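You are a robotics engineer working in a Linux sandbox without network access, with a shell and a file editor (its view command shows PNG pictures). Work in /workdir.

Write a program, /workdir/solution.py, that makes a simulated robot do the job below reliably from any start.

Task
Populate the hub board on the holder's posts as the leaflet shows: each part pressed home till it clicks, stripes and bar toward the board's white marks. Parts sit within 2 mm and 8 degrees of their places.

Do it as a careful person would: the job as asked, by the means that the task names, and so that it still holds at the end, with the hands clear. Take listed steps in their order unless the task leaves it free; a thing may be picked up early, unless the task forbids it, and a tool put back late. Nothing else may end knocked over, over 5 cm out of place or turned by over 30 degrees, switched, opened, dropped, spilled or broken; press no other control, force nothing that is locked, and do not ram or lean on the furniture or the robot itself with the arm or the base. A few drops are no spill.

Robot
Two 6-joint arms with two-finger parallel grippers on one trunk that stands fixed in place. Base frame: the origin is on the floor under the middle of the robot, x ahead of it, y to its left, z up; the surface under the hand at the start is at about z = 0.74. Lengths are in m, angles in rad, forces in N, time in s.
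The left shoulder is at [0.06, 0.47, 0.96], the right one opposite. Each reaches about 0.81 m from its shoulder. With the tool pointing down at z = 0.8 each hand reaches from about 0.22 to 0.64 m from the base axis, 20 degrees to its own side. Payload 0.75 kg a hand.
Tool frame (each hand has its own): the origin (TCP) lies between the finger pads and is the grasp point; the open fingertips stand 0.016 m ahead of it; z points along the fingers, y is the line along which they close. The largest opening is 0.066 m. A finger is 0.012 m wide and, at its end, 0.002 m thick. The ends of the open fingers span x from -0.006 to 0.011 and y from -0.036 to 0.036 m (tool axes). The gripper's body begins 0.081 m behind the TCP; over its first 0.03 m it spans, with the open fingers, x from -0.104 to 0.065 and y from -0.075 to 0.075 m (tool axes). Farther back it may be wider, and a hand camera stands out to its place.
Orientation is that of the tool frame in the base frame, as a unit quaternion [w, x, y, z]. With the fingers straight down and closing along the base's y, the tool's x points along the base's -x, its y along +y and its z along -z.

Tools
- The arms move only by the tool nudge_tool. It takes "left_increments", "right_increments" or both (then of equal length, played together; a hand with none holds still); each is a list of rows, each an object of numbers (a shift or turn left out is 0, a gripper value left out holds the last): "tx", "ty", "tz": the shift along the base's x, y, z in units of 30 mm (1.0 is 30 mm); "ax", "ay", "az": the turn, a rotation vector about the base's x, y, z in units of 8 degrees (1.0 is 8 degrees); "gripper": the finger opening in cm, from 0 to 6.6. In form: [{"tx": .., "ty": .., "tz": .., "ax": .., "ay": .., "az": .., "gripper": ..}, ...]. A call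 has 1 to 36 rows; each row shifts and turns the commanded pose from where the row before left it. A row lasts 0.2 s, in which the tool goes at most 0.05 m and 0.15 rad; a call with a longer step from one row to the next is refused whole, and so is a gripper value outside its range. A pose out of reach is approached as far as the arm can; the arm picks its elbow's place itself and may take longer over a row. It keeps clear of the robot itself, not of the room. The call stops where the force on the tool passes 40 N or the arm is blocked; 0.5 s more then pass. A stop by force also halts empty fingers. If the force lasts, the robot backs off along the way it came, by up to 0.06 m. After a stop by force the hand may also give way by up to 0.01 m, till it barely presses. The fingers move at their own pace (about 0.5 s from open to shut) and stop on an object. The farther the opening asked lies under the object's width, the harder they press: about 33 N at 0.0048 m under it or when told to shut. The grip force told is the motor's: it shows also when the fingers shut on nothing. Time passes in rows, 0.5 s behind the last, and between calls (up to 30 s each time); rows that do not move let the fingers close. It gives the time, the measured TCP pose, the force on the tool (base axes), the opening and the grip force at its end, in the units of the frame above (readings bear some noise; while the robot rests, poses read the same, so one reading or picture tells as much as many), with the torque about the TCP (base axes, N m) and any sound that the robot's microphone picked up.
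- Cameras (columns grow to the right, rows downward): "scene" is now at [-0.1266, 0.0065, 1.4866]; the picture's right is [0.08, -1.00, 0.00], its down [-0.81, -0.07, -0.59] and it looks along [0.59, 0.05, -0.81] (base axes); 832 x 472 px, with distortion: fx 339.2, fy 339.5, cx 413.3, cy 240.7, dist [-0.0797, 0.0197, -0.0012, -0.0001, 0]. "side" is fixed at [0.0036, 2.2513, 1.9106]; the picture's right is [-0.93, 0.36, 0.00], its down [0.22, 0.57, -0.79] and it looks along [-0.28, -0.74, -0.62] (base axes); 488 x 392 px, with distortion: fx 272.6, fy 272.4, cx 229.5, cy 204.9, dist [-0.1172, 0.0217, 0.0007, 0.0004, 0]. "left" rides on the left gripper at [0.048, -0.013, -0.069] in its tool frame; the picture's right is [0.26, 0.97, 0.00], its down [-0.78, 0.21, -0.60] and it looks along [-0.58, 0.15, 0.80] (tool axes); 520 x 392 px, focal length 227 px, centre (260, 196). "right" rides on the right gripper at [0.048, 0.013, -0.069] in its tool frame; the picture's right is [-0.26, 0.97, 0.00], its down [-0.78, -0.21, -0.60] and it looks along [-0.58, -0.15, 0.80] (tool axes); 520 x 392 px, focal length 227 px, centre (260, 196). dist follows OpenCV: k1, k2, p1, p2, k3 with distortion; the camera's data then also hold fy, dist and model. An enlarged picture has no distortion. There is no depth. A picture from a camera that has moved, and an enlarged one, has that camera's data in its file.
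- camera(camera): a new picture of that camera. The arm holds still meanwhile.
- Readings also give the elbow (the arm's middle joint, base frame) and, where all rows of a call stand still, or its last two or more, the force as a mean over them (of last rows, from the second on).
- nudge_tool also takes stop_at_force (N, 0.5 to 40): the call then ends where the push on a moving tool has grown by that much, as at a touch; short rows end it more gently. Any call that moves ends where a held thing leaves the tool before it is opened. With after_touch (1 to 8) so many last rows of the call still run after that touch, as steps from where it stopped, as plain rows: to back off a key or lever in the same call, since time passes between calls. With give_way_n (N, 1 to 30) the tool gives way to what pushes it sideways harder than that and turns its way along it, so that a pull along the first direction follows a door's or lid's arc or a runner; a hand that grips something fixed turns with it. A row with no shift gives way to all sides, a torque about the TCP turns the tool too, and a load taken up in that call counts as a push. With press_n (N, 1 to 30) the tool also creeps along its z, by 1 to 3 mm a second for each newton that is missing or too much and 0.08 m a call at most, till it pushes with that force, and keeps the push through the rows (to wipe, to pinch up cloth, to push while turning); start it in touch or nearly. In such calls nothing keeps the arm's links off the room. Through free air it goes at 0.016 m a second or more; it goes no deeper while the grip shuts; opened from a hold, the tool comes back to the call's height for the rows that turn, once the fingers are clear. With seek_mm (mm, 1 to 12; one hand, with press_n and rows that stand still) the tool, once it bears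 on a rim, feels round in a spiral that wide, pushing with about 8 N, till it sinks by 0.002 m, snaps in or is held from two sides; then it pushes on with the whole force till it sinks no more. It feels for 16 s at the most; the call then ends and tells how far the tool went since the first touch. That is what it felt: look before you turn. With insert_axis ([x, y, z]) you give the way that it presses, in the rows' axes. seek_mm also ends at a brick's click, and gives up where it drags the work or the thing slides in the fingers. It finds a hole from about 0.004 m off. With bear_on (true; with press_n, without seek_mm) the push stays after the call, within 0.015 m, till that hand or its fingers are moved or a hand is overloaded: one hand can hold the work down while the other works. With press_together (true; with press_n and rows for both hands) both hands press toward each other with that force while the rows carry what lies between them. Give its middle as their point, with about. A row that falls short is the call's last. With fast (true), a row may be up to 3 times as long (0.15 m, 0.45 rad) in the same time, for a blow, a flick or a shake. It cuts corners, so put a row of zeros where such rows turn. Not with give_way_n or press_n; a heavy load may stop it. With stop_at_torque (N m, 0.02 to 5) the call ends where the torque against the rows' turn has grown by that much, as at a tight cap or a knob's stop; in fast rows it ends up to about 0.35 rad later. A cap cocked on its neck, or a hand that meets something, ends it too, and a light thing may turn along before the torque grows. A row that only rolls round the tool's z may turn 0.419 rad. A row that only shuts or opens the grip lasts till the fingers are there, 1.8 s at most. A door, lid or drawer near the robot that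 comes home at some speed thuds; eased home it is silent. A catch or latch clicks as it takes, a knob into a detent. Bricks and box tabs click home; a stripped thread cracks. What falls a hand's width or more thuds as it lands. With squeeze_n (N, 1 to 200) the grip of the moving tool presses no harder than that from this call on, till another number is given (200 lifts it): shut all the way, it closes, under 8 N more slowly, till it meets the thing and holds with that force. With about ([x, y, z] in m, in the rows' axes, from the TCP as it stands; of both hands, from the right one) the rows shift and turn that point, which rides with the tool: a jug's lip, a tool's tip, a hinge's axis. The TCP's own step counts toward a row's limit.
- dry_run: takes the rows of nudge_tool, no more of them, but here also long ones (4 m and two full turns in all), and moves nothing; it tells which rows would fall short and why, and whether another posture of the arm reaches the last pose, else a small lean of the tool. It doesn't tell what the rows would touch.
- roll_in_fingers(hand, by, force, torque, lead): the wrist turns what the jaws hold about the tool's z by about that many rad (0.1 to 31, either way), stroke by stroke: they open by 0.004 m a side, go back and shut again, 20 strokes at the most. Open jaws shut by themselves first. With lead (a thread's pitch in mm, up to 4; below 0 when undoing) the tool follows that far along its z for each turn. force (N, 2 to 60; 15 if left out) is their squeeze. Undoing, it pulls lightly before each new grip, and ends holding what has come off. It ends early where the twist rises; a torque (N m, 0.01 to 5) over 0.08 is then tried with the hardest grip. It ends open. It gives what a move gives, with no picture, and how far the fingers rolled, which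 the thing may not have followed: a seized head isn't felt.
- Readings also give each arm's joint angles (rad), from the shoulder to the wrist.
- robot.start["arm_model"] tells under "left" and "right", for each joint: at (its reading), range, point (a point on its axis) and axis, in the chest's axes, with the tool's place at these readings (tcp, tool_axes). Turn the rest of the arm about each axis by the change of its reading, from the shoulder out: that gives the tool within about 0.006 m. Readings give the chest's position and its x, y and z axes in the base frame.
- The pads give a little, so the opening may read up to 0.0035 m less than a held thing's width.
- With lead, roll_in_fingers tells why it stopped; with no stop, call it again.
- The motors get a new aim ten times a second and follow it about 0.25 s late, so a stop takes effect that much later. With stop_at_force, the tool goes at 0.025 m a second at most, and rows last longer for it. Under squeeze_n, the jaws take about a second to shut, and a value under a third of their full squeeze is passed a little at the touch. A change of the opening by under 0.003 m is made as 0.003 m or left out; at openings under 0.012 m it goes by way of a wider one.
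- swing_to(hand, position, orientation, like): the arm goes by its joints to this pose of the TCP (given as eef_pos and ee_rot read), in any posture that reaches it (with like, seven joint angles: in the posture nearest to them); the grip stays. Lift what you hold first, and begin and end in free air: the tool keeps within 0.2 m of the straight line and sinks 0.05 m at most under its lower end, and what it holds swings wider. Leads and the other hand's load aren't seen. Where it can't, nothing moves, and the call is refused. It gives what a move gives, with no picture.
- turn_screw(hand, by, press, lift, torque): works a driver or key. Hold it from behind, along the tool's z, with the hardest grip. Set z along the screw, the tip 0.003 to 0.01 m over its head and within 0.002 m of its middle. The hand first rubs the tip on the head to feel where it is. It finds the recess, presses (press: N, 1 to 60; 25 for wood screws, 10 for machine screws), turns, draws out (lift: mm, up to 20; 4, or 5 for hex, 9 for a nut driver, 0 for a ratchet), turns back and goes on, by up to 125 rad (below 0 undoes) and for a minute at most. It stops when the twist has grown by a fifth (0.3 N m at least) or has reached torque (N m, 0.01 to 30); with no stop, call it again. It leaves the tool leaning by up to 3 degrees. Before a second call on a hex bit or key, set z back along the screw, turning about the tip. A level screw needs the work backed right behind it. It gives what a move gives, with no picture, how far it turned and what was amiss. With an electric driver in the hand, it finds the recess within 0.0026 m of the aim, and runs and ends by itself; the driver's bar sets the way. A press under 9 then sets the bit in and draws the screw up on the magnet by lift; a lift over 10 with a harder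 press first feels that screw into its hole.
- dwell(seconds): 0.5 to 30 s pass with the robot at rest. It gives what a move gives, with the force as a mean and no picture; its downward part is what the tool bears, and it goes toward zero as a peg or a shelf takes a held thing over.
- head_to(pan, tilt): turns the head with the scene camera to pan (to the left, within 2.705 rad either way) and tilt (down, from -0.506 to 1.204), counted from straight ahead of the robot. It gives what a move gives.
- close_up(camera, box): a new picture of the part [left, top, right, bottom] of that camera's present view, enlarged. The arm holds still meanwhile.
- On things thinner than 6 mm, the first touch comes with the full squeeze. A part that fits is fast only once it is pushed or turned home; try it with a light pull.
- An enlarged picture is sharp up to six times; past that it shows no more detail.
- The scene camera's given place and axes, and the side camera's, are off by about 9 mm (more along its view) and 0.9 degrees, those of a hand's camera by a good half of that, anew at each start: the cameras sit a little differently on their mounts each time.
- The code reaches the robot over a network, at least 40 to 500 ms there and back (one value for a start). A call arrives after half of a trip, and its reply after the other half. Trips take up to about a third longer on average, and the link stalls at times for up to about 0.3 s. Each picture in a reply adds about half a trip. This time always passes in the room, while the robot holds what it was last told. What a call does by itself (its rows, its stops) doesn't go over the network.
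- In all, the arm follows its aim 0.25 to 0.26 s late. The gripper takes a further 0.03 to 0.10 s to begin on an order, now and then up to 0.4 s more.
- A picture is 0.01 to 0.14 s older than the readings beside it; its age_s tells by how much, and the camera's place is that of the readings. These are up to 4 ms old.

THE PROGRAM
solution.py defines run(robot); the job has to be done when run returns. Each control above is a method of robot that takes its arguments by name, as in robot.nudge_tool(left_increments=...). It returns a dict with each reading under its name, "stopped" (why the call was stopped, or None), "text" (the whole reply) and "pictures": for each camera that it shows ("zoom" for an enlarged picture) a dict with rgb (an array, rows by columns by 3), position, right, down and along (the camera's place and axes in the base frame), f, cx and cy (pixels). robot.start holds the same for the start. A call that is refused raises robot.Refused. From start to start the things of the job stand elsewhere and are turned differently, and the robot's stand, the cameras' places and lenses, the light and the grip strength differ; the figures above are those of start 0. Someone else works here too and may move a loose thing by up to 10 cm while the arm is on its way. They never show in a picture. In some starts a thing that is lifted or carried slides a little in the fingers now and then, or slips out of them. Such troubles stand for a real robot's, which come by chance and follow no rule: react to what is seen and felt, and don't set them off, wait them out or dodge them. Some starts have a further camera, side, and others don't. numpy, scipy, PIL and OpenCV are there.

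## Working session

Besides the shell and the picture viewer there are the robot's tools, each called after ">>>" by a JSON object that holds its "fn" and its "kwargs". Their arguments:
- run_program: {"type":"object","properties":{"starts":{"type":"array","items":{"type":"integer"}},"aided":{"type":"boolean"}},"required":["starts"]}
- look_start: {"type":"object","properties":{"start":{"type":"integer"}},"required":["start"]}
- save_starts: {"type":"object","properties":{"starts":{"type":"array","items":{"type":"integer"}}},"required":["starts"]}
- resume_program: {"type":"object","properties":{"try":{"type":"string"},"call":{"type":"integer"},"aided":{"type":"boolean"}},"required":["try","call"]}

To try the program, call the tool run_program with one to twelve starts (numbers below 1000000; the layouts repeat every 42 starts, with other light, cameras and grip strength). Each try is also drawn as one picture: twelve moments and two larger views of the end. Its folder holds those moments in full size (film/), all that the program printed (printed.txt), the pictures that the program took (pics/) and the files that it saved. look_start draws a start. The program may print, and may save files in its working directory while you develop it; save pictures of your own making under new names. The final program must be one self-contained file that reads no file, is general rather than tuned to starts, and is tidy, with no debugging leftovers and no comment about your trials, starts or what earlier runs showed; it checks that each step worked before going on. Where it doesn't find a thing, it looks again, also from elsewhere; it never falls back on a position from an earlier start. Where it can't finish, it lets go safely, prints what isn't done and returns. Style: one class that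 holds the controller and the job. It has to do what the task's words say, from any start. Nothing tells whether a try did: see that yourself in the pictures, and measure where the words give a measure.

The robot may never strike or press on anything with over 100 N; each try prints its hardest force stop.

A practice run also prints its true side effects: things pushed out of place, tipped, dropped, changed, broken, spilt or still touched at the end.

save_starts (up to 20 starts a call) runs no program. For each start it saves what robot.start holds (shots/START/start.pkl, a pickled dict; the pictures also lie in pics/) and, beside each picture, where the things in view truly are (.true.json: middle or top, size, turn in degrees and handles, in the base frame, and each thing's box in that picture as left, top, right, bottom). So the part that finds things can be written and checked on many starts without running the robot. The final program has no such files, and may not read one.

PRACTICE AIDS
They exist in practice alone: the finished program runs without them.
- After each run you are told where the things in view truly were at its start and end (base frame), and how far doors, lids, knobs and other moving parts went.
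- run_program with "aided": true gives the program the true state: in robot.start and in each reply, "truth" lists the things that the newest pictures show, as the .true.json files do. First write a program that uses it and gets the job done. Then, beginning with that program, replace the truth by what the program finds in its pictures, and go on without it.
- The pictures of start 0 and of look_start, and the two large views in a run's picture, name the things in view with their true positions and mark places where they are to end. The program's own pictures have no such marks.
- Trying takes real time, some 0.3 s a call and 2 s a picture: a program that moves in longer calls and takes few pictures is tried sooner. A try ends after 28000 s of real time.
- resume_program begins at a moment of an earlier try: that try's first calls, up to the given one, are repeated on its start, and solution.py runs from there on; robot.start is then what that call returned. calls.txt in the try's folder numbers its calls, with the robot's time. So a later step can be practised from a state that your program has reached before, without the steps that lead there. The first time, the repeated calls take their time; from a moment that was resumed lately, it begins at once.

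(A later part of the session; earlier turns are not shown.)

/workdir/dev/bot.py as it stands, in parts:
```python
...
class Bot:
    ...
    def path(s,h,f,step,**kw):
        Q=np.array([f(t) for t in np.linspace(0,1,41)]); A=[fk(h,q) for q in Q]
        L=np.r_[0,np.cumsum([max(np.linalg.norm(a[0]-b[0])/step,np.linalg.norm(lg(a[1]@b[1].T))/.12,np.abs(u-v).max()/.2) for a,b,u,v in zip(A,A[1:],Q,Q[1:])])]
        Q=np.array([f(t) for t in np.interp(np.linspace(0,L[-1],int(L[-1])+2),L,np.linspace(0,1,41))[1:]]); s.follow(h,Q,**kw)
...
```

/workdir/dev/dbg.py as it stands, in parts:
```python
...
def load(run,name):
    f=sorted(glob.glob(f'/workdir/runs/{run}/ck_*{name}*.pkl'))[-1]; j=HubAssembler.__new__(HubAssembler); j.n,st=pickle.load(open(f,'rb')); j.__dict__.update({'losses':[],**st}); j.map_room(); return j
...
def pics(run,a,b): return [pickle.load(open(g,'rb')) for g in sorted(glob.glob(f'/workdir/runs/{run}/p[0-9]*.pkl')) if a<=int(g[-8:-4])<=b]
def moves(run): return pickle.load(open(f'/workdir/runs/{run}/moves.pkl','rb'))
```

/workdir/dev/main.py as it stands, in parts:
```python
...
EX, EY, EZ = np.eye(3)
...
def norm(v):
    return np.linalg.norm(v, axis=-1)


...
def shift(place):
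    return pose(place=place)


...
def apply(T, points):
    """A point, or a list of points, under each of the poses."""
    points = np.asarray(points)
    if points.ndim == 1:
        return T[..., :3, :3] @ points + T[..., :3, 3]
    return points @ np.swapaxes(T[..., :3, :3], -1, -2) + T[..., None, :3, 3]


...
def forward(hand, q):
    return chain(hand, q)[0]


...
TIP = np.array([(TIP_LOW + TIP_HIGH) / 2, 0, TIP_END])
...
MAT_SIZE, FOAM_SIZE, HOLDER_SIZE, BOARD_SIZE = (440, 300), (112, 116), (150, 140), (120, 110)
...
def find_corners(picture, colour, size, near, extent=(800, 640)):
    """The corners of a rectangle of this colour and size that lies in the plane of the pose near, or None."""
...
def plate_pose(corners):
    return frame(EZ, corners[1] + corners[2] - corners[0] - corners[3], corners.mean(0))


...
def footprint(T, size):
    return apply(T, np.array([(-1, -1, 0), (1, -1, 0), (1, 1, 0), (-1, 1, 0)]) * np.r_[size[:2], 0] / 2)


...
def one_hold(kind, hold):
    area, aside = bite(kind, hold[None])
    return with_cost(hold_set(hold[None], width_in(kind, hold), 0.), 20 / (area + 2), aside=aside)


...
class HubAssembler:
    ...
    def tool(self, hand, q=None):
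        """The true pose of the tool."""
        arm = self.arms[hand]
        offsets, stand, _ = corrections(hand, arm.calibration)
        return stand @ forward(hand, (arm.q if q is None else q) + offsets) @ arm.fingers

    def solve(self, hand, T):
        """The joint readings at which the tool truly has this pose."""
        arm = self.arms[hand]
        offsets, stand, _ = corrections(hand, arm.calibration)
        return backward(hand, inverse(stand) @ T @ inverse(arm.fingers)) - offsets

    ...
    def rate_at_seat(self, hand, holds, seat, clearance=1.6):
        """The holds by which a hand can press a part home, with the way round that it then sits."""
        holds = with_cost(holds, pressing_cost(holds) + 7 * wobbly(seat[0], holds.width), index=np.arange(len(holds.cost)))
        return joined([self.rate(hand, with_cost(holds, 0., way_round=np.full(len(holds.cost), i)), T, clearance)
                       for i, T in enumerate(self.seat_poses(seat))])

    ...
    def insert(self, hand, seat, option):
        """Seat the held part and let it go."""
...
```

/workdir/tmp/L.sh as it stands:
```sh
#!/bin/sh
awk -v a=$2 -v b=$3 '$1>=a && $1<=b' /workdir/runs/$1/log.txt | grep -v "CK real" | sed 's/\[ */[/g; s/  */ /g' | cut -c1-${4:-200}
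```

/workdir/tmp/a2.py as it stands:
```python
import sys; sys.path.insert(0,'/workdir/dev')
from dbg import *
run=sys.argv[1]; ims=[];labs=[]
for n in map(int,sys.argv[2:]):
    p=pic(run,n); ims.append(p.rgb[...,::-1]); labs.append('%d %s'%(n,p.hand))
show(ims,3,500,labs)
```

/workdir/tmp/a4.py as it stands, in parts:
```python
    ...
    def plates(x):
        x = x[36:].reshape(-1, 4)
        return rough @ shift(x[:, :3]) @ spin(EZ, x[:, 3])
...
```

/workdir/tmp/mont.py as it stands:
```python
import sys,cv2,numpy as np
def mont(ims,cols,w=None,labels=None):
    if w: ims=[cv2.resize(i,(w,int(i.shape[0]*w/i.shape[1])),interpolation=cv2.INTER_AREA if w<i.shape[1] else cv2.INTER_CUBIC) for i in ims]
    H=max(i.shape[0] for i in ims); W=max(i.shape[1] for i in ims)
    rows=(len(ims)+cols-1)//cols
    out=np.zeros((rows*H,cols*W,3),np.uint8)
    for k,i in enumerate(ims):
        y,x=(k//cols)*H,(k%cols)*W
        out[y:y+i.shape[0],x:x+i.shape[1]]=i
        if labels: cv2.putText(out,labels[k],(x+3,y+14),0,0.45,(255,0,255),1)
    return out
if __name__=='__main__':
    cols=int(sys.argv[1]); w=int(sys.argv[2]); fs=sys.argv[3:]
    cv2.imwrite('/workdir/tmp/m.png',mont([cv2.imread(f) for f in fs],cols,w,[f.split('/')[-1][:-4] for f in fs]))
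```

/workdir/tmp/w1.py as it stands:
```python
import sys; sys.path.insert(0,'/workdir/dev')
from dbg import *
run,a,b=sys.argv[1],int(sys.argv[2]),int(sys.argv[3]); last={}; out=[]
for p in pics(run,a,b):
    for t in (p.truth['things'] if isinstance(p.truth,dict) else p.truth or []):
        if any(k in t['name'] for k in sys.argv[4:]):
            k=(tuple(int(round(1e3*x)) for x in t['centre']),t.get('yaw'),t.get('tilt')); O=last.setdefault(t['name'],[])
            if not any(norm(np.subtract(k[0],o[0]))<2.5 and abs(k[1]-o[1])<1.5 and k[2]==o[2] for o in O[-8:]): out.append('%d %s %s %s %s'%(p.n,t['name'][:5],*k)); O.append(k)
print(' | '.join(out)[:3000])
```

View /workdir/tmp/m.png

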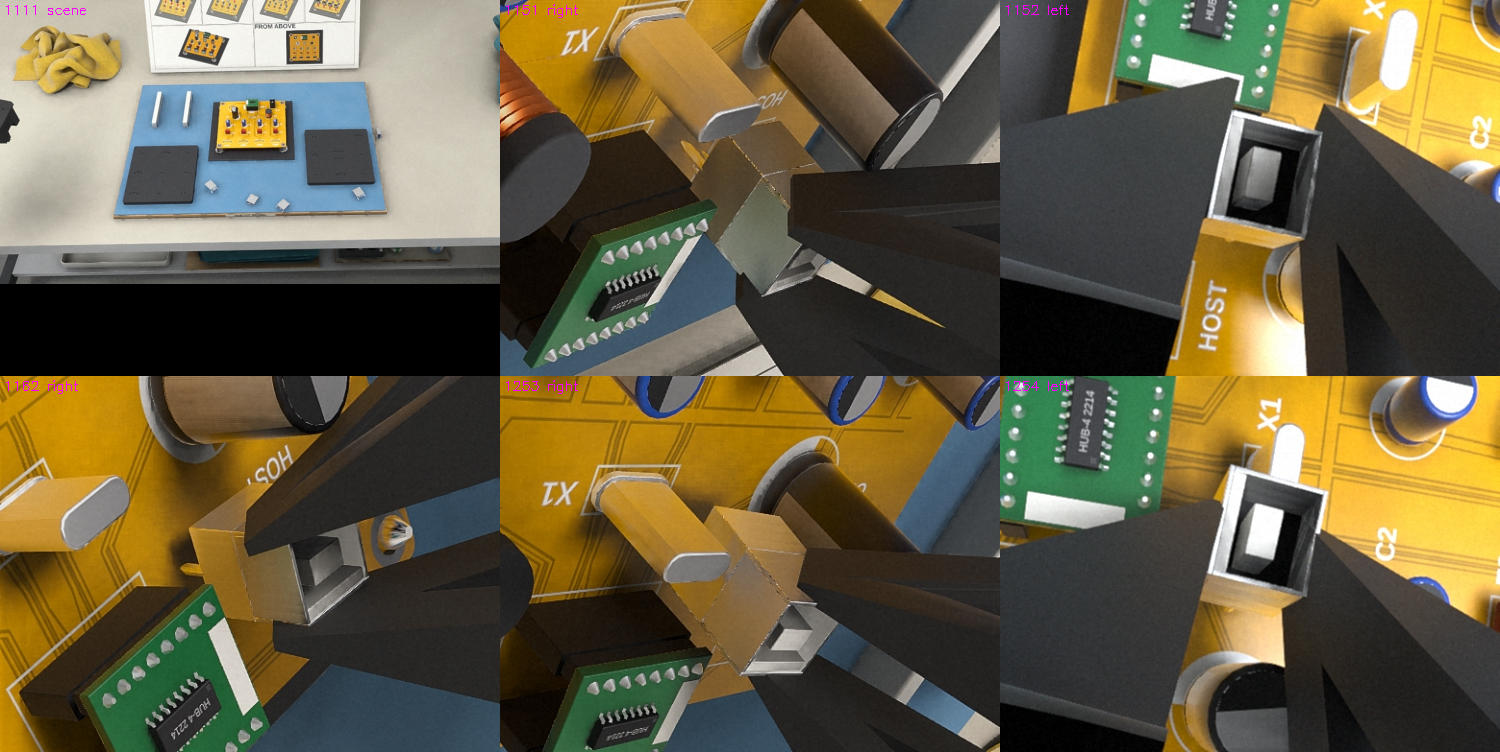

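```bash
cd /workdir; cat > tmp/a6.py <<'E'
import sys; sys.path.insert(0,'/workdir/dev')
from dbg import *
run=sys.argv[1]
for m in moves(run):
    if int(sys.argv[2])<=m['n']<=int(sys.argv[3]) and m['h']==sys.argv[4] and len(m['aims']): print(m['n'],len(m['aims']),'miss',(forward(m['h'],m['q'])-forward(m['h'],m['aims'][-1]))[:3,3].round(1),'dq',(m['q']-m['aims'][-1]).round(3),'bias',m['bias'].round(1),'F',m['F'].round(0),m['q'].round(2))
E
python3 tmp/a6.py 046_start146 1124 1158 left;  python3 tmp/a6.py 046_start146 1236 1251 left
```

```text
1126 18 miss [-0.2 -0.2  5.3] dq [ 0.   -0.02  0.01 -0.01 -0.    0.01] bias [-1.3  0.8  2.6] F [-4.  2.  2.] [ 0.46  0.96  1.15  1.01  1.52 -1.24]
1127 5 miss [1.7 0.  6.6] dq [-0.   -0.01 -0.   -0.01  0.    0.  ] bias [-0.8  1.6  2.9] F [ 3. -1.  1.] [ 0.5   0.97  1.2   1.04  1.46 -1.27]
1128 1 miss [-0.1  0.  -0.1] dq [-0.  0.  0.  0. -0. -0.] bias [0.5 1.3 4.2] F [ 1. -0. -0.] [ 0.5   0.97  1.2   1.04  1.46 -1.27]
1131 3 miss [ 0.5 -0.   1.6] dq [-0.   -0.   -0.   -0.    0.   -0.01] bias [0.5 1.3 4.2] F [-0.  1.  0.] [ 0.52  0.97  1.21  1.05  1.44 -1.27]
1132 6 miss [ 3.7 -0.5  7.4] dq [-0.   -0.01 -0.   -0.01 -0.    0.  ] bias [1.3 1.6 4.2] F [ 3. -2.  2.] [ 0.53  0.97  1.21  1.05  1.42 -1.26]
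1133 8 miss [ 4.7 -0.1  8.1] dq [-0.01 -0.01 -0.01 -0.    0.01  0.  ] bias [1.3 1.5 4.7] F [ 3. -1.  3.] [ 0.53  0.98  1.21  1.05  1.43 -1.27]
1134 5 miss [ 3.4 -0.1  7. ] dq [-0.   -0.02  0.   -0.   -0.01 -0.  ] bias [1.  1.3 4.8] F [ 3. -2.  2.] [ 0.55  0.98  1.23  1.07  1.4  -1.28]
1135 8 miss [ 3.5 -0.5  8.9] dq [-0.   -0.02 -0.    0.    0.   -0.  ] bias [1.2 1.  5.5] F [-2.  2.  2.] [ 0.54  0.98  1.23  1.07  1.41 -1.28]
1136 1 miss [-0.4 -0.5  0. ] dq [0. 0. 0. 0. 0. 0.] bias [1.3 0.9 5.4] F [ 6. -3.  0.] [ 0.55  0.98  1.23  1.07  1.41 -1.28]
1142 18 miss [0.9 0.5 5.1] dq [-0.   -0.01  0.   -0.01 -0.01  0.01] bias [1.3 0.9 5.4] F [-6.  6.  4.] [ 0.64  0.81  1.66  1.82  0.77 -2.66]
1147 37 miss [ 2.1 -3.5 15.2] dq [ 0.   -0.02 -0.02 -0.01  0.02  0.01] bias [1.5 1.1 5.6] F [-4.  3.  7.] [0.5  0.99 0.95 0.73 1.02 1.78]
1148 9 miss [ 3.4 -2.9 17. ] dq [ 0.   -0.03 -0.01 -0.    0.01  0.01] bias [1.4 1.7 2. ] F [-11.   6.  11.] [0.5  1.01 0.95 0.75 0.99 1.75]
1149 1 miss [ 0.1  0.2 -0.1] dq [ 0.    0.   -0.01 -0.01  0.01  0.01] bias [-1.4  2.9 -4.8] F [-10.   4.   2.] [0.5  1.01 0.94 0.74 0.99 1.75]
1153 8 miss [ 2.6 -6.2 18.2] dq [ 0.01 -0.02 -0.02  0.    0.02  0.02] bias [-1.4  2.9 -4.8] F [-11.   6.  16.] [0.49 1.06 0.86 0.74 1.06 1.75]
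1154 8 miss [ 2.4 -5.  17.4] dq [ 0.01 -0.02 -0.01 -0.    0.01  0.02] bias [ -3.3   5.8 -11.7] F [-9.  4. 17.] [0.49 1.05 0.87 0.73 1.05 1.76]
1155 7 miss [ 2.7 -4.4 16.4] dq [ 0.   -0.02 -0.02 -0.01  0.02  0.01] bias [ -5.3   8.3 -18.5] F [-8.  5. 21.] [0.49 1.06 0.86 0.73 1.06 1.75]
1156 7 miss [ 2.5 -1.8 16.3] dq [-0.   -0.02 -0.02 -0.01  0.03  0.02] bias [ -6.6   9.5 -22.2] F [-16.  10.  25.] [0.49 1.06 0.86 0.73 1.07 1.75]
1157 7 miss [ 3.1 -0.4 15.7] dq [-0.   -0.02 -0.01 -0.02  0.02  0.02] bias [ -7.9   9.8 -25.9] F [-17.  12.  26.] [0.49 1.05 0.87 0.72 1.06 1.76]
1158 8 miss [ 4.  -0.9 21. ] dq [-0.01 -0.03 -0.01  0.    0.02  0.01] bias [ -9.4   9.4 -29.5] F [-18.  12.  33.] [0.48 1.06 0.87 0.74 1.06 1.74]
1236 6 miss [-1.4 -0.1  4.6] dq [ 0.   -0.01 -0.    0.01  0.01 -0.01] bias [ 0.7 -0.7  1.9] F [-4.  8.  4.] [ 1.21  0.86  1.44 -1.18  0.85  2.05]
1237 8 miss [-1.9 -1.5  6.3] dq [ 0.   -0.02  0.01  0.   -0.   -0.  ] bias [ 0.9 -1.   2.7] F [-3.  7.  4.] [ 1.21  0.86  1.45 -1.19  0.84  2.06]
1238 6 miss [-1.1  0.2  5.4] dq [ 0.   -0.01  0.01 -0.    0.01  0.01] bias [ 1.3 -0.6  2.7] F [-3.  8.  5.] [ 1.21  0.89  1.44 -1.21  0.84  2.09]
1239 10 miss [-2.1 -0.9  5.5] dq [ 0.   -0.01  0.01  0.    0.   -0.  ] bias [ 1.4 -1.1  3. ] F [-3.  6.  4.] [ 1.21  0.89  1.44 -1.2   0.84  2.08]
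1240 10 miss [-1.2 -1.6  6.1] dq [ 0.   -0.01  0.    0.01  0.   -0.01] bias [ 1.8 -1.   3.3] F [-3.  5.  4.] [ 1.21  0.89  1.44 -1.2   0.84  2.08]
1241 1 miss [0.3 0.9 0.2] dq [-0.    0.   -0.    0.    0.01 -0.  ] bias [ 1.9 -0.8  3.3] F [-0.  0. -0.] [ 1.21  0.89  1.44 -1.2   0.85  2.08]
1242 8 miss [ 1.5  1.5 -7.4] dq [-0.    0.02 -0.01 -0.    0.    0.  ] bias [ 1.9 -0.8  3.3] F [ 4. -9. -7.] [ 1.21  0.81  1.45 -1.14  0.88  2.  ]
1244 21 miss [-1.2  0.2  4. ] dq [ 0.   -0.02  0.01 -0.   -0.01 -0.  ] bias [ 1.7 -1.4  4. ] F [-3.  5.  4.] [ 1.12  0.76  1.9  -2.72  0.85  1.97]
1249 41 miss [ 1.2 -4.8 17.1] dq [ 0.01 -0.02 -0.02 -0.01  0.03  0.03] bias [ 1.8 -1.8  5. ] F [-10.   6.   6.] [0.51 1.02 0.92 0.7  1.06 1.78]
1250 10 miss [ 3.4 -6.  31.1] dq [ 0.   -0.05 -0.    0.01  0.02  0.01] bias [ 1.6  0.4 -1.4] F [-18.  14.  25.] [0.51 1.02 0.93 0.73 1.04 1.73]
1251 1 miss [ 0.1 -0.4  0.7] dq [ 0.01  0.   -0.02 -0.03  0.01  0.03] bias [ 0.4  1.8 -8.7] F [-6.  2.  5.] [0.52 1.02 0.91 0.7  1.05 1.76]
```

```bash
cd /workdir; ls runs/046_start146 | grep ck_11 | tr '\n' ' '; cat > tmp/a7.py <<'E'
import sys; sys.path.insert(0,'/workdir/dev')
from dbg import *
j=load('046_start146','1145'); h='left'; seat=('host',-37,41)
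print(j.plates['board'][:3,3]); o=j.rate_at_seat(h,one_hold('host',j.arms[h].part.hold),seat,.2); T=shift(28*EZ)@o.tool[0]
q=j.solve(h,T); print(apply(T,TIP),apply(j.tool(h,q),TIP),q)
for m in moves('046_start146'):
    if m['n'] in (1146,1147,1148,1153): print(m['n'],m['aims'][-3:],m['q'],apply(j.tool(h,m['aims'][-1]),TIP),apply(m['tool'],TIP),apply(j.tool(h,m['q']),TIP))
print(j.arms[h].calibration)
E
python3 tmp/a7.py
```

```text
ck_1108_advance.pkl ck_1122_advance.pkl ck_1138_advance.pkl ck_1145_advance.pkl ck_1183_advance.pkl [512.26  43.31 769.34]
[551.22  72.67 809.06] [539.98  63.61 795.08] [0.5  0.99 0.96 0.73 1.   1.76]
1147 [[0.5  0.97 0.95 0.71 1.04 1.8 ]
 [0.5  0.98 0.96 0.73 1.02 1.78]
 [0.5  1.   0.97 0.73 1.   1.76]] [0.5  0.99 0.95 0.73 1.02 1.78] [537.8   66.38 784.26] [540.02  62.81 799.54] [540.02  62.81 799.54]
1148 [[0.5  1.03 0.95 0.75 0.98 1.74]
 [0.5  1.04 0.95 0.75 0.98 1.74]
 [0.5  1.04 0.95 0.75 0.98 1.73]] [0.5  1.01 0.95 0.75 0.99 1.75] [540.13  64.62 769.92] [543.8   61.6  787.03] [543.8   61.6  787.03]
1153 [[0.49 1.07 0.88 0.73 1.05 1.74]
 [0.49 1.07 0.88 0.73 1.05 1.74]
 [0.49 1.08 0.88 0.73 1.04 1.74]] [0.49 1.06 0.86 0.74 1.06 1.75] [542.11  66.74 767.16] [544.85  60.32 785.52] [544.85  60.32 785.52]
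[ 0.   -0.   -0.01 -0.02  0.01 -0.04  0.01 -0.01  0.   -8.18 -0.8   6.51  0.    0.   -0.   -2.87  0.34 -0.94]
```

```bash
cd /workdir; sed -n 1,92p src/a_geom.py; cat > tmp/a8.py <<'E'
import sys; sys.path.insert(0,'/workdir/dev')
from dbg import *
def e(T): return np.abs(T[:3,:3].T@T[:3,:3]-np.eye(3)).max()
for run in sys.argv[1:]:
    out=[]
    for f in sorted(glob.glob(f'/workdir/runs/{run}/ck_*.pkl'))[::6]:
        n,st=pickle.load(open(f,'rb'))
        out.append('%d:%.0e/%.0e/%.0e'%(n,e(st['plates']['board']),e(st['plates']['mat']),max([e(a.part.hold) for a in st['arms'].values() if a.part]+[0])))
    print(run,' '.join(out))
E
python3 tmp/a8.py 046_start146 046_start167 046_start130
```

```text
"""Populate the hub board on the holder's posts, in the leaflet's order.

Each arm first calibrates itself on the hole patterns of the board and the foams. Parts are found
and measured by fitting edge models to enlarged pictures. A part is picked up as it lies, passed
from hand to hand until the hold suits its seat, felt into its holes while the free hand's camera
watches, and pressed till it snaps.

Lengths are in mm, angles in rad and forces in N. Poses are 4 x 4 matrices; most helpers take
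stacks of them. A part's frame has its origin under its body, z up and x along its pins.
"""
from collections import Counter
from contextlib import suppress
from functools import lru_cache
from itertools import product
from types import SimpleNamespace as Record

import cv2
import numpy as np
from scipy import sparse
from scipy.ndimage import map_coordinates, median_filter
from scipy.optimize import least_squares
from scipy.spatial import ConvexHull, cKDTree
from scipy.spatial.distance import cdist
from scipy.spatial.transform import Rotation

# ---------------------------------------------------------------- poses

EX, EY, EZ = np.eye(3)
ORIGIN = np.zeros(3)


def norm(v):
    return np.linalg.norm(v, axis=-1)


def unit(v):
    return np.asarray(v) / (norm(v)[..., None] + 1e-9)


def pose(rotation=np.eye(3), place=ORIGIN):
    out = np.zeros(np.broadcast_shapes(np.shape(rotation)[:-2], np.shape(place)[:-1]) + (4, 4))
    out[..., :3, :3], out[..., :3, 3], out[..., 3, 3] = rotation, place, 1
    return out


def shift(place):
    return pose(place=place)


def turn(vector):
    """Rotation by a rotation vector."""
    return spin(unit(vector), norm(vector))


def spin(axis, angle):
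    K, angle = np.cross(np.eye(3), np.asarray(axis)[..., None, :]), np.asarray(angle)[..., None, None]
    return pose(np.eye(3) + np.sin(angle) * K + (1 - np.cos(angle)) * (K @ K))


def twist(T):
    """Rotation vector of a pose."""
    return Rotation.from_matrix(T[..., :3, :3].reshape(-1, 3, 3)).as_rotvec().reshape(T.shape[:-2] + (3,))


def inverse(T):
    R = np.swapaxes(T[..., :3, :3], -1, -2)
    return pose(R, -(R @ T[..., :3, 3:])[..., 0])


def apply(T, points):
    """A point, or a list of points, under each of the poses."""
    points = np.asarray(points)
    if points.ndim == 1:
        return T[..., :3, :3] @ points + T[..., :3, 3]
    return points @ np.swapaxes(T[..., :3, :3], -1, -2) + T[..., None, :3, 3]


def about(rotation, point):
    return shift(point) @ rotation @ shift(-np.asarray(point))


def frame(z, x, place=ORIGIN):
    """The pose with this z axis whose x axis is nearest to x."""
    z = unit(z)
    y = unit(np.cross(z, x))
    return pose(np.stack(np.broadcast_arrays(np.cross(y, z), y, z), -1), place)


def heading(T):
    return np.arctan2(T[..., 1, 0], T[..., 0, 0])


046_start146 66:2e-09/4e-09/0e+00 189:2e-08/2e-08/0e+00 283:4e-07/4e-07/4e-09 399:2e-06/2e-06/4e-09 505:6e-06/6e-06/0e+00 589:2e-05/2e-05/0e+00 676:2e-04/2e-04/4e-09 759:8e-04/8e-04/1e-08 853:3e-03/3e-03/0e+00 941:2e-02/2e-02/4e-09 1054:1e-01/1e-01/4e-09 1145:2e-01/2e-01/1e-08 1247:3e-01/3e-01/4e-09 1316:4e-09/3e-01/1e-08 1481:4e-09/3e-01/1e-08 1580:4e-09/3e-01/1e-08 1690:4e-09/3e-01/1e-08 1775:4e-09/3e-01/0e+00
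046_start167 70:2e-09/4e-09/0e+00 216:4e-09/4e-09/0e+00 293:4e-09/4e-09/4e-09 372:4e-09/4e-09/1e-08 463:4e-09/4e-09/0e+00 551:4e-09/4e-09/0e+00 644:4e-09/4e-09/4e-09 732:4e-09/4e-09/0e+00 802:4e-09/4e-09/0e+00 899:4e-09/4e-09/0e+00 987:4e-09/4e-09/4e-09 1059:4e-09/4e-09/4e-09 1133:4e-09/4e-09/1e-08 1226:4e-09/4e-09/4e-09 1303:4e-09/4e-09/0e+00
046_start130 70:2e-09/4e-09/0e+00 192:4e-09/4e-09/0e+00 273:4e-09/4e-09/4e-09 392:4e-09/4e-09/0e+00 487:4e-09/4e-09/9e-09 588:4e-09/4e-09/0e+00 692:4e-09/4e-09/4e-09 775:4e-09/4e-09/0e+00 907:4e-09/4e-09/0e+00 991:4e-09/4e-09/1e-08 1069:4e-09/4e-09/1e-08 1155:4e-09/4e-09/0e+00 1254:4e-09/4e-09/1e-08 1336:4e-09/4e-09/1e-08
```

```bash
cd /workdir; cat > tmp/a9.py <<'E'
import sys; sys.path.insert(0,'/workdir/dev')
from dbg import *
for run in sys.argv[1:]:
    j=load(run,'calibrate'); mat=j.plates['mat']; j2=load(run,'survey'); out=[]; ex=footprint(mat,MAT_SIZE)
    for p in [p for p in pics(run,j.n,900) if p.hand=='scene'][::4]:
        p.camera=j2.head_camera; s=find_corners(p,'mat',MAT_SIZE,mat)
        out.append('-' if s is None else '%.1f/%.1f'%(norm(s-ex).max(),norm(footprint(plate_pose(s),MAT_SIZE)-ex).max()))
    print(run,' '.join(out))
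E
python3 tmp/a9.py $(cd runs; ls -d 046_* | grep -v 158)
```

```text
046_start127 1.6/1.1 1.6/0.9 1.5/0.9 1.5/0.9 1.1/0.7 1.1/0.6
046_start130 0.8/0.6 0.8/0.6 0.7/0.3 0.8/0.6 0.8/0.6
046_start131 2.2/1.0 1.1/0.4 1.1/0.8 0.8/0.6 1.1/0.8 0.8/0.6
046_start134 1.3/0.8 0.7/0.5 0.7/0.5 0.8/0.9 0.8/0.9
046_start137 1.1/1.0 1.1/1.0 1.1/1.0 1.1/1.0 1.1/1.0 0.8/1.0
046_start146 6.5/1.0 6.5/0.8 6.1/0.8 6.1/0.8 6.0/1.0 7.5/2.0
046_start150 1.9/1.4 1.1/0.8 1.0/0.4 1.0/0.3 0.9/0.3 0.9/0.4
046_start151 0.8/0.6 0.8/0.6 1.1/0.8 1.1/1.0 0.8/0.8 1.1/0.8
046_start153 1.0/0.6 1.0/0.6 0.8/1.0 0.8/0.8 0.8/0.8
046_start162 0.8/0.6 1.9/1.4 1.2/0.6 1.2/1.0 1.2/1.0
046_start167 0.8/0.6 0.8/0.6 0.8/0.6 0.8/0.6 0.8/0.6 0.7/0.5 0.8/0.6
```

```bash
cd /workdir; grep -n "TROUBLE\|passed its limit" runs/046_start{127,130,131,134,137,153,162,167}/log.txt | cut -c10-140
```

```text
start127/log.txt:342:775 t1837 TROUBLE a small_cap cannot be handed over as it is held
start130/log.txt:139:350 t914 TROUBLE a fuse cannot be handed over as it is held
start130/log.txt:202:468 t1164 TROUBLE a fuse cannot be handed over as it is held
start131/log.txt:255:549 t1316 TROUBLE the left fingers missed
start134/log.txt:215:514 t1178 TROUBLE a fuse cannot be handed over as it is held
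start134/log.txt:233:554 t1288 TROUBLE a fuse cannot be handed over as it is held
start137/log.txt:87:266 t677 TROUBLE the board is not where it was
start137/log.txt:384:828 t1918 TROUBLE the left hand does not get to its place
start153/log.txt:221:531 t1318 TROUBLE a fuse cannot be handed over as it is held
start153/log.txt:272:630 t1551 TROUBLE the left fingers missed
start162/log.txt:275:630 t1544 TROUBLE the right fingers missed
start162/log.txt:284:655 t1594 TROUBLE the right fingers missed
start162/log.txt:293:671 t1620 TROUBLE the right fingers missed
start162/log.txt:390:841 t2014 TROUBLE a small_cap cannot be handed over as it is held
start167/log.txt:244:517 t1269 TROUBLE the left arm fell short: stopped in row 4 (left hand): the held thing left the tool; the com
start167/log.txt:255:536 t1319 TROUBLE the left arm fell short: stopped in row 2 (left hand): the held thing left the tool; the com
start167/log.txt:298:613 t1501 TROUBLE the left arm fell short: stopped in row 7 (left hand): the held thing left the tool; the com
start167/log.txt:308:628 t1541 TEXT stopped in row 8 (left hand): the force on the tool passed its limit at 40 N (the readings are 
start167/log.txt:309:628 t1541 TROUBLE the left arm fell short: stopped in row 8 (left hand): the force on the tool passed its limi
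start167/log.txt:319:644 t1588 TEXT stopped in row 7 (left hand): the force on the tool passed its limit at 40 N (the readings are 
start167/log.txt:320:644 t1588 TROUBLE the left arm fell short: stopped in row 7 (left hand): the force on the tool passed its limi
start167/log.txt:526:970 t2318 TROUBLE the left fingers missed
```

```bash
cd /workdir; tmp/L.sh 046_start167 500 660 250 | grep -v "SURVEY\|surveyed\|last fit" | cut -c1-215
```

```text
500 t1234 hold r fuse True views 2 share 0.50 len 65 d [-0.01 0.01 -0.05] rot [-0. 0.01 0. ] mid [7.91 -0.13 20.26] gap 7.2 bite [3.49 0.67]
500 t1234 board d [0.1 -0.1 0.17] [0.17 -0.49 -0.4 ] share 0.73 | tips [0.35 -0.33 -3.11] rot [0. -0.01 0. ]
504 t1239 TEXT heard: snap
505 t1240 press way 2.2 0.1,-0.2,-0.5/7N 0.2,-0.2,-0.5/9N 0.1,-0.3,-0.6/12N -0.1,-0.3,-1.5/14N -0.4,-0.1,-1.7/-2N
507 t1244 inserted True 5
507 t1244 STAGE ('fuse', 42, -23) {}
510 t1253 PICK left fuse [340. 108. 752.] cost 18.7 own 8.7 rough tilt 0 hz -0.00 w 14.0 6.0 bite [10.29 0.16]
514 t1263 settle l 1.3 0.3,-0.4,0.2
515 t1265 settle l 0.9 0.1,0.2,-0.2
516 t1267 closed gap 12.6 for 14.0 err [-0.16 -0.37 0.27] [0. -0. 0.]
517 t1269 TEXT stopped in row 4 (left hand): the held thing left the tool; the commanded pose is now the measured one
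517 t1269 TROUBLE the left arm fell short: stopped in row 4 (left hand): the held thing left the tool; the commanded pose is now the measured one
526 t1289 examine [338. 110. 754.] fuse [338.2 107.4 752. ] [-0. -1. 0.] beside 0.06 fuse:49/0.70 fuse:47/0.69 crystal:21/0.52
526 t1289 PICK left fuse [338. 107. 752.] cost 21.8 own 8.8 rough tilt 0 hz -0.00 w 14.0 6.0 bite [9.2 0.04]
530 t1306 settle l 1.3 -0.1,-0.4,-0.5
534 t1315 settle l 0.9 -0.7,1.7,-2.4 0.9,-2.1,5.6 0.3,-1.1,1.8 0.0,-0.1,0.0
535 t1317 closed gap 12.6 for 14.0 err [-0.82 0.31 0.29] [-0.01 -0. -0. ]
536 t1319 TEXT stopped in row 2 (left hand): the held thing left the tool; the commanded pose is now the measured one
536 t1319 TROUBLE the left arm fell short: stopped in row 2 (left hand): the held thing left the tool; the commanded pose is now the measured one
538 t1323 PUT left
544 t1353 settle l 1.5 -1.2,2.6,-2.3 1.4,-1.0,0.5 0.6,-1.2,1.1 -1.8,1.9,-1.8 -0.1,-0.6,0.4
551 t1366 examine [364. 87. 760.] fuse [365.3 88.1 759.9] [0. 1. 0.] beside 0.12 fuse:53/0.74 fuse:52/0.74
553 t1372 PICK left fuse [365. 88. 760.] cost 10.4 own 3.8 tilt 0 hz -0.00 w 8.4 9.0 bite [6.82 0.94]
559 t1386 settle l 1.3 -1.2,0.9,-1.6 -0.8,1.2,-1.5 -0.2,0.8,-0.7
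560 t1388 settle l 0.9 0.1,-0.3,0.5
561 t1390 closed gap 7.2 for 8.4 err [-0.47 0.51 -0.38] [-0. -0. -0.]
563 t1392 hold l fuse True views 1 share 0.60 len 47 d [-0.24 -0.06 -0.53] rot [-0.04 0.01 0. ] mid [0. -0.05 14.86] gap 7.2 bite [8.31 0.85]
563 t1392 HANDOVER from left cost 4.7 offer 4.2 at [343. -36. 803.] w 8.4
570 t1407 hold l fuse True views 2 share 0.63 len 78 d [-0.3 0.23 1.37] rot [0. -0.04 0. ] mid [-0.3 0.17 16.23] gap 7.2 bite [2.88 1.46]
572 t1411 settle r 1.3 0.8,-0.2,-0.2
575 t1417 settle r 0.9 0.7,0.0,0.7 -0.7,-1.0,-0.2 0.3,-0.5,0.2
576 t1419 closed gap 7.2 for 8.4 err [0.42 -0.04 0.19] [0. 0. 0.]
579 t1423 hold r fuse True views 1 share 0.72 len 27 d [0.87 0.33 0.08] rot [0. -0.03 0.01] mid [1.46 0.33 18.57] gap 7.2 bite [9.97 0.34]
579 t1423 INSERT right ('fuse', 42, -23) cost 1.9 tilt 32 q3 1.77 travel 9.0
586 t1442 hold r fuse True views 2 share 0.68 len 48 d [-1.51 0.04 1.96] rot [-0. 0.1 0. ] mid [-0.05 0.36 20.53] gap 7.2 bite [2.42 0.89]
586 t1442 board d [-0.22 -0.15 0.05] [-0.24 1.34 1.14] share 0.69 | tips [0.53 0.56 3.26] rot [0.1 -0. -0.01]
587 t1446 settle r 1.1 -0.3,-0.4,-0.3
589 t1450 feel 1.1,2.0,-0.6/2/8N -1.0,-1.4,-3.5/4/4N
593 t1455 hold r fuse True views 2 share 0.61 len 52 d [0.04 -0.07 0.01] rot [0. -0.02 0.01] mid [-0.01 0.3 20.55] gap 7.2 bite [2.25 0.96]
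593 t1455 board d [0.15 -0.63 -0.13] [-0.1 -0.1 -0.63] share 0.7 | tips [0.57 -0.45 -3.12] rot [-0.01 0.01 -0. ]
597 t1460 TEXT heard: snap
598 t1462 press way 2.2 0.1,-0.6,-0.5/6N 0.1,-0.7,-0.4/8N 0.1,-0.8,-0.5/10N -0.1,-0.7,-1.3/10N -0.2,-0.3,-1.4/-4N
600 t1465 inserted True 6
600 t1465 STAGE ('small_cap', -42, -4) {}
603 t1476 PICK left small_cap [331. 41. 764.] cost 4.7 own 2.6 tilt 31 hz -0.87 w 7.8 9.0 bite [25.36 0. ]
608 t1490 settle l 1.3 1.0,-1.4,1.2 0.5,0.2,0.7
611 t1496 settle l 0.9 0.7,0.3,0.5 1.1,-0.8,0.1 0.6,-0.1,-0.1
612 t1499 closed gap 7.6 for 7.8 err [-0.1 -0.32 -2.33] [-0. -0. 0.]
613 t1501 TEXT stopped in row 7 (left hand): the held thing left the tool; the commanded pose is now the measured one
613 t1501 TROUBLE the left arm fell short: stopped in row 7 (left hand): the held thing left the tool; the commanded pose is now the measured one
621 t1519 examine [329. 41. 762.] small_cap [330.4 41.5 764.4] [-0.12 0.05 0.99] beside 0.04 small_cap:36/0.75 small_cap:35/0.74 large_cap:5/0.12
621 t1519 PICK left small_cap [330. 42. 764.] cost 4.3 own 2.1 tilt 30 hz -0.87 w 7.8 9.0 bite [23.71 0. ]
625 t1535 settle l 1.3 0.0,-0.6,-0.1
626 t1537 settle l 0.9 0.0,0.7,-0.3
627 t1539 closed gap 7.2 for 7.8 err [-0.94 -0.05 0.59] [0. -0. -0.01]
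628 t1541 TEXT stopped in row 8 (left hand): the force on the tool passed its limit at 40 N (the readings are from after the stop); the commanded pose is now the measured one
628 t1541 TROUBLE the left arm fell short: stopped in row 8 (left hand): the force on the tool passed its limit at 40 N (the readings are from after the stop); the commanded pose is now the measured one
637 t1564 examine [332. 46. 762.] small_cap [330.2 43. 763.5] [-0.26 0.05 0.96] beside 0.04 small_cap:43/0.75 small_cap:33/0.59 large_cap:25/0.38
637 t1564 PICK left small_cap [330. 43. 764.] cost 3.1 own 2.5 tilt 38 hz -0.77 w 7.8 9.0 bite [20.41 0. ]
641 t1582 settle l 1.3 0.3,-0.4,0.0
642 t1584 settle l 0.9 -0.1,0.3,0.4
643 t1586 closed gap 7.2 for 7.8 err [1.07 -0.17 -0.13] [-0. -0. 0.]
644 t1588 TEXT stopped in row 7 (left hand): the force on the tool passed its limit at 40 N (the readings are from after the stop); the commanded pose is now the measured one
644 t1588 TROUBLE the left arm fell short: stopped in row 7 (left hand): the force on the tool passed its limit at 40 N (the readings are from after the stop); the commanded pose is now the measured one
647 t1592 hold l small_cap True views 1 share 0.69 len 75 d [4.13 0.03 1.31] rot [0.05 0.28 0.03] mid [12.56 0.08 15.97] gap 7.2 bite [7.66 0. ]
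647 t1592 INSERT left ('small_cap', -42, -4) cost 4.3 tilt 55 q3 1.24 travel 9.0
653 t1610 hold l small_cap True views 2 share 0.67 len 128 d [-0.03 0.06 0.07] rot [0.02 0.01 0. ] mid [12.52 0.14 16.04] gap 7.2 bite [7.84 0. ]
653 t1610 board d [0.38 -0.39 -0.12] [-0.2 2.2 0.94] share 0.71 | tips [-0.15 0.77 5.51] rot [-0.02 -0.01 -0.02]
655 t1616 settle l 1.1 -0.9,-0.9,-1.0 0.5,0.2,-0.2
656 t1618 feel -0.0,-0.3,-3.0/4/4N
659 t1619 hold l small_cap True views 2 share 0.52 len 127 d [0.01 0.06 -0.06] rot [0.02 -0. 0.01] mid [12.54 0.2 15.98] gap 7.2 bite [7.83 0. ]
659 t1619 board d [0.07 0.11 0. ] [-1.44 -0.6 0.41] share 0.68 | tips [0.36 -0.06 -2.81] rot [-0. -0.01 -0.01]
660 t1622 TEXT heard: snap
```

```bash
cd /workdir; python3 tmp/x1.py 046_start167 611 614 | cut -c1-120;  python3 tmp/x1.py 046_start167 626 630 | cut -c1-120; python3 tmp/x1.py 046_start167 642 646 | cut -c1-120; python3 tmp/w1.py 046_start167 595 650 small blue foam mat; grep -h "PICK" runs/04[4-6]*/log.txt | grep -E " 76[2-9]\.\]| 77[0-9]\.\]" | wc -l; python3 tmp/a2.py 046_start167 603 605 619 621 635 637 2>&1 | tail -1; ls runs/046_start167/p06[0-4]*.pkl | sed 's/.*p0//' | tr '\n' ' '
```

```text
611 1496.0 left [327.6  41.9 765.2] [-0.51  0.01 -0.86] [ 0.2   0.97 -0.11] F [-9. 11.  3.] gap 16.9 [0.87 1.07 0.85 0.3
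612 1498.6 left [328.2  41.6 767.3] [-0.51  0.01 -0.86] [ 0.21  0.97 -0.11] F [ 3. -3.  0.] gap 7.6 [0.87 1.07 0.84 0.33
613 1501.1 left [328.   41.4 802.4] [-0.51  0.01 -0.86] [ 0.21  0.97 -0.11] F [-9. 11.  0.] gap 0.0 [0.87 1.02 0.83 0.34
614 1503.2 left [328.2  41.1 802.6] [-0.51  0.01 -0.86] [ 0.21  0.97 -0.11] F [-9. 12.  1.] gap 0.0 [0.87 1.02 0.82 0.34
626 1536.6 left [325.   43.2 765.6] [-0.5  -0.01 -0.87] [ 0.2   0.97 -0.12] F [-9. 13.  4.] gap 16.9 [0.87 1.03 0.92 0.3
627 1538.7 left [325.5  42.3 764.9] [-0.5  -0.02 -0.87] [ 0.19  0.97 -0.13] F [ 11. -13.   1.] gap 7.2 [0.87 1.03 0.92 0
628 1540.8 left [321.   44.9 774.2] [-0.51  0.   -0.86] [ 0.19  0.97 -0.11] F [-7.  9.  4.] gap 0.0 [0.87 1.02 0.92 0.34
629 1542.9 left [320.8  45.  773.2] [-0.51  0.01 -0.86] [ 0.19  0.97 -0.11] F [-8.  9.  3.] gap 0.0 [0.87 1.02 0.92 0.34
630 1545.0 left [320.8  44.8 772.7] [-0.51  0.   -0.86] [ 0.19  0.97 -0.11] F [-8.  9.  2.] gap 6.1 [0.87 1.02 0.92 0.34
642 1583.5 left [325.6  44.8 765.9] [-0.61 -0.07 -0.79] [-0.21 -0.95  0.25] F [-10.  12.   3.] gap 16.9 [ 0.82  1.06  0.
643 1585.5 left [326.6  44.3 765. ] [-0.61 -0.08 -0.79] [-0.21 -0.94  0.25] F [ 6. -6. -0.] gap 7.2 [ 0.82  1.06  0.91  
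644 1587.5 left [322.1  46.3 768.3] [-0.62 -0.06 -0.78] [-0.21 -0.95  0.24] F [-7.  9.  5.] gap 7.2 [ 0.83  1.06  0.91  
645 1589.5 left [322.1  45.8 768.7] [-0.62 -0.07 -0.78] [-0.21 -0.95  0.24] F [-7.  7.  5.] gap 7.2 [ 0.83  1.06  0.91  
646 1591.6 left [321.9  46.  793.4] [-0.62 -0.06 -0.78] [-0.2  -0.95  0.24] F [ 0. -0. -6.] gap 7.2 [ 0.83  1.01  0.92  
603 small (455, 169, 744) -127.0 90 | 603 small (328, 42, 764) 108.0 6 | 603 small (574, -133, 754) -38.0 90 | 603 small (502, -368, 744) 20.0 90 | 617 small (328, 42, 764) 108.0 8 | 633 small (328, 43, 763) 109.0 16 | 647 small (326, 43, 789) 104.0 24
33
603.pkl 605.pkl 617.pkl 619.pkl 621.pkl 623.pkl 633.pkl 635.pkl 637.pkl 639.pkl 647.pkl 
```

```bash
cd /workdir; python3 tmp/a2.py 046_start167 603 605 619 621 635 637 | tail -1; python3 tmp/a6.py 046_start167 606 646 left | cut -c1-150 | tail -22
```

```text
618 14 miss [ 2.4 -2.4  6.2] dq [-0.01 -0.01 -0.01  0.02  0.01 -0.02] bias [ 0.  -0.2  1.1] F [ 1. -2.  4.] [0.95 0.46 1.85 0.19 0.5  1.49]
620 15 miss [ 1.2 -1.7  7. ] dq [ 0.   -0.01  0.   -0.   -0.    0.  ] bias [ 0.7 -0.4  2.5] F [-0.  1.  3.] [0.74 0.85 1.19 0.5  1.39 1.93]
622 20 miss [ 3.9 -2.9 10.4] dq [-0.   -0.02 -0.01  0.01  0.    0.01] bias [ 1.  -1.   3.3] F [ 3. -2.  4.] [0.86 0.96 0.95 0.35 1.58 0.56]
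624 4 miss [1.4 0.9 6. ] dq [-0.   -0.01 -0.   -0.    0.01  0.  ] bias [ 0.5 -0.8  2.7] F [-10.  12.   3.] [0.87 1.   0.93 0.35 1.57 0.54]
625 5 miss [1.6 0.2 6. ] dq [-0.   -0.01  0.01 -0.    0.   -0.  ] bias [ 0.6 -0.7  2.7] F [-8. 10.  3.] [0.87 1.01 0.93 0.34 1.55 0.54]
626 5 miss [1.7 1.3 5.8] dq [-0.   -0.01  0.   -0.01  0.01  0.01] bias [ 0.5 -0.5  2.7] F [-9. 13.  4.] [0.87 1.03 0.92 0.34 1.54 0.54]
627 1 miss [ 0.4 -0.8 -0.7] dq [-0.   -0.    0.01  0.01 -0.01 -0.  ] bias [ 0.5 -0.7  2.8] F [ 11. -13.   1.] [0.87 1.03 0.92 0.35 1.53 0.54]
628 8 miss [ -5.6   5.7 -37.9] dq [ 0.    0.07  0.01 -0.   -0.03 -0.01] bias [0. 0. 0.] F [-7.  9.  4.] [0.87 1.02 0.92 0.34 1.56 0.56]
629 1 miss [-0.1  0.  -1. ] dq [ 0.  0. -0. -0. -0.  0.] bias [0. 0. 0.] F [-8.  9.  3.] [0.87 1.02 0.92 0.34 1.56 0.56]
630 1 miss [ 0.  -0.2 -0.5] dq [-0.  0. -0.  0.  0. -0.] bias [0. 0. 0.] F [-8.  9.  2.] [0.87 1.02 0.92 0.34 1.56 0.56]
631 7 miss [ -1.3   2.9 -16.3] dq [-0.    0.02  0.01 -0.   -0.02 -0.01] bias [0. 0. 0.] F [  8. -10.  -6.] [0.87 0.98 0.92 0.34 1.6  0.58]
632 15 miss [-0.8 -0.2 -2.6] dq [0.   0.01 0.   0.   0.   0.  ] bias [-0.1  0.2  5.7] F [ 6. -3.  2.] [ 0.43 -0.33  2.26 -0.    1.22  0.42]
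634 16 miss [ 2.7 -1.3  5.2] dq [-0.01 -0.01  0.    0.04 -0.   -0.04] bias [ 0.9 -0.6  6.2] F [0. 0. 2.] [0.83 0.45 1.95 0.76 0.47 1.45]
636 27 miss [ 2.7 -2.   9.9] dq [-0.01 -0.02 -0.01  0.01  0.01 -0.01] bias [ 1.4 -1.8  8.6] F [-1.  2.  4.] [ 1.31  0.85  1.19 -0.7   1.34  0.81]
638 33 miss [ 2.5 -3.7  9.9] dq [ 0.   -0.01 -0.02 -0.    0.02  0.01] bias [ 0.9 -2.1  8. ] F [ 2. -3.  2.] [ 0.81  0.97  0.96  0.46  1.63 -2.71]
640 4 miss [ 0.5 -0.4  6.7] dq [-0.   -0.01  0.    0.    0.01  0.  ] bias [ 0.2 -2.1  7.5] F [-10.  11.   3.] [ 0.82  1.01  0.94  0.47  1.61 -2.72]
641 6 miss [1.8 0.4 6. ] dq [-0.   -0.02  0.01 -0.01  0.    0.01] bias [ 0.7 -1.3  7.1] F [-8. 10.  3.] [ 0.82  1.03  0.94  0.46  1.6  -2.72]
642 5 miss [1.7 1.  6.3] dq [-0.   -0.01 -0.   -0.    0.01  0.01] bias [ 0.7 -1.2  7.1] F [-10.  12.   3.] [ 0.82  1.06  0.91  0.47  1.6  -2.72]
643 1 miss [ 0.9 -0.5 -0.8] dq [ 0.    0.   -0.   -0.   -0.01 -0.  ] bias [ 0.7 -1.3  7. ] F [ 6. -6. -0.] [ 0.82  1.06  0.91  0.47  1.59 -2.73]
644 8 miss [ -5.8   5.2 -43.8] dq [ 0.    0.08  0.01 -0.   -0.04 -0.02] bias [0. 0. 0.] F [-7.  9.  5.] [ 0.83  1.06  0.91  0.47  1.61 -2.72]
645 1 miss [-0.1 -0.5  0.3] dq [ 0.  0. -0.  0.  0. -0.] bias [0. 0. 0.] F [-7.  7.  5.] [ 0.83  1.06  0.91  0.47  1.61 -2.72]
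646 7 miss [ -1.2   2.6 -13.6] dq [-0.    0.02  0.01 -0.01 -0.01 -0.  ] bias [0. 0. 0.] F [ 0. -0. -6.] [ 0.83  1.01  0.92  0.47  1.65 -2.69]
```

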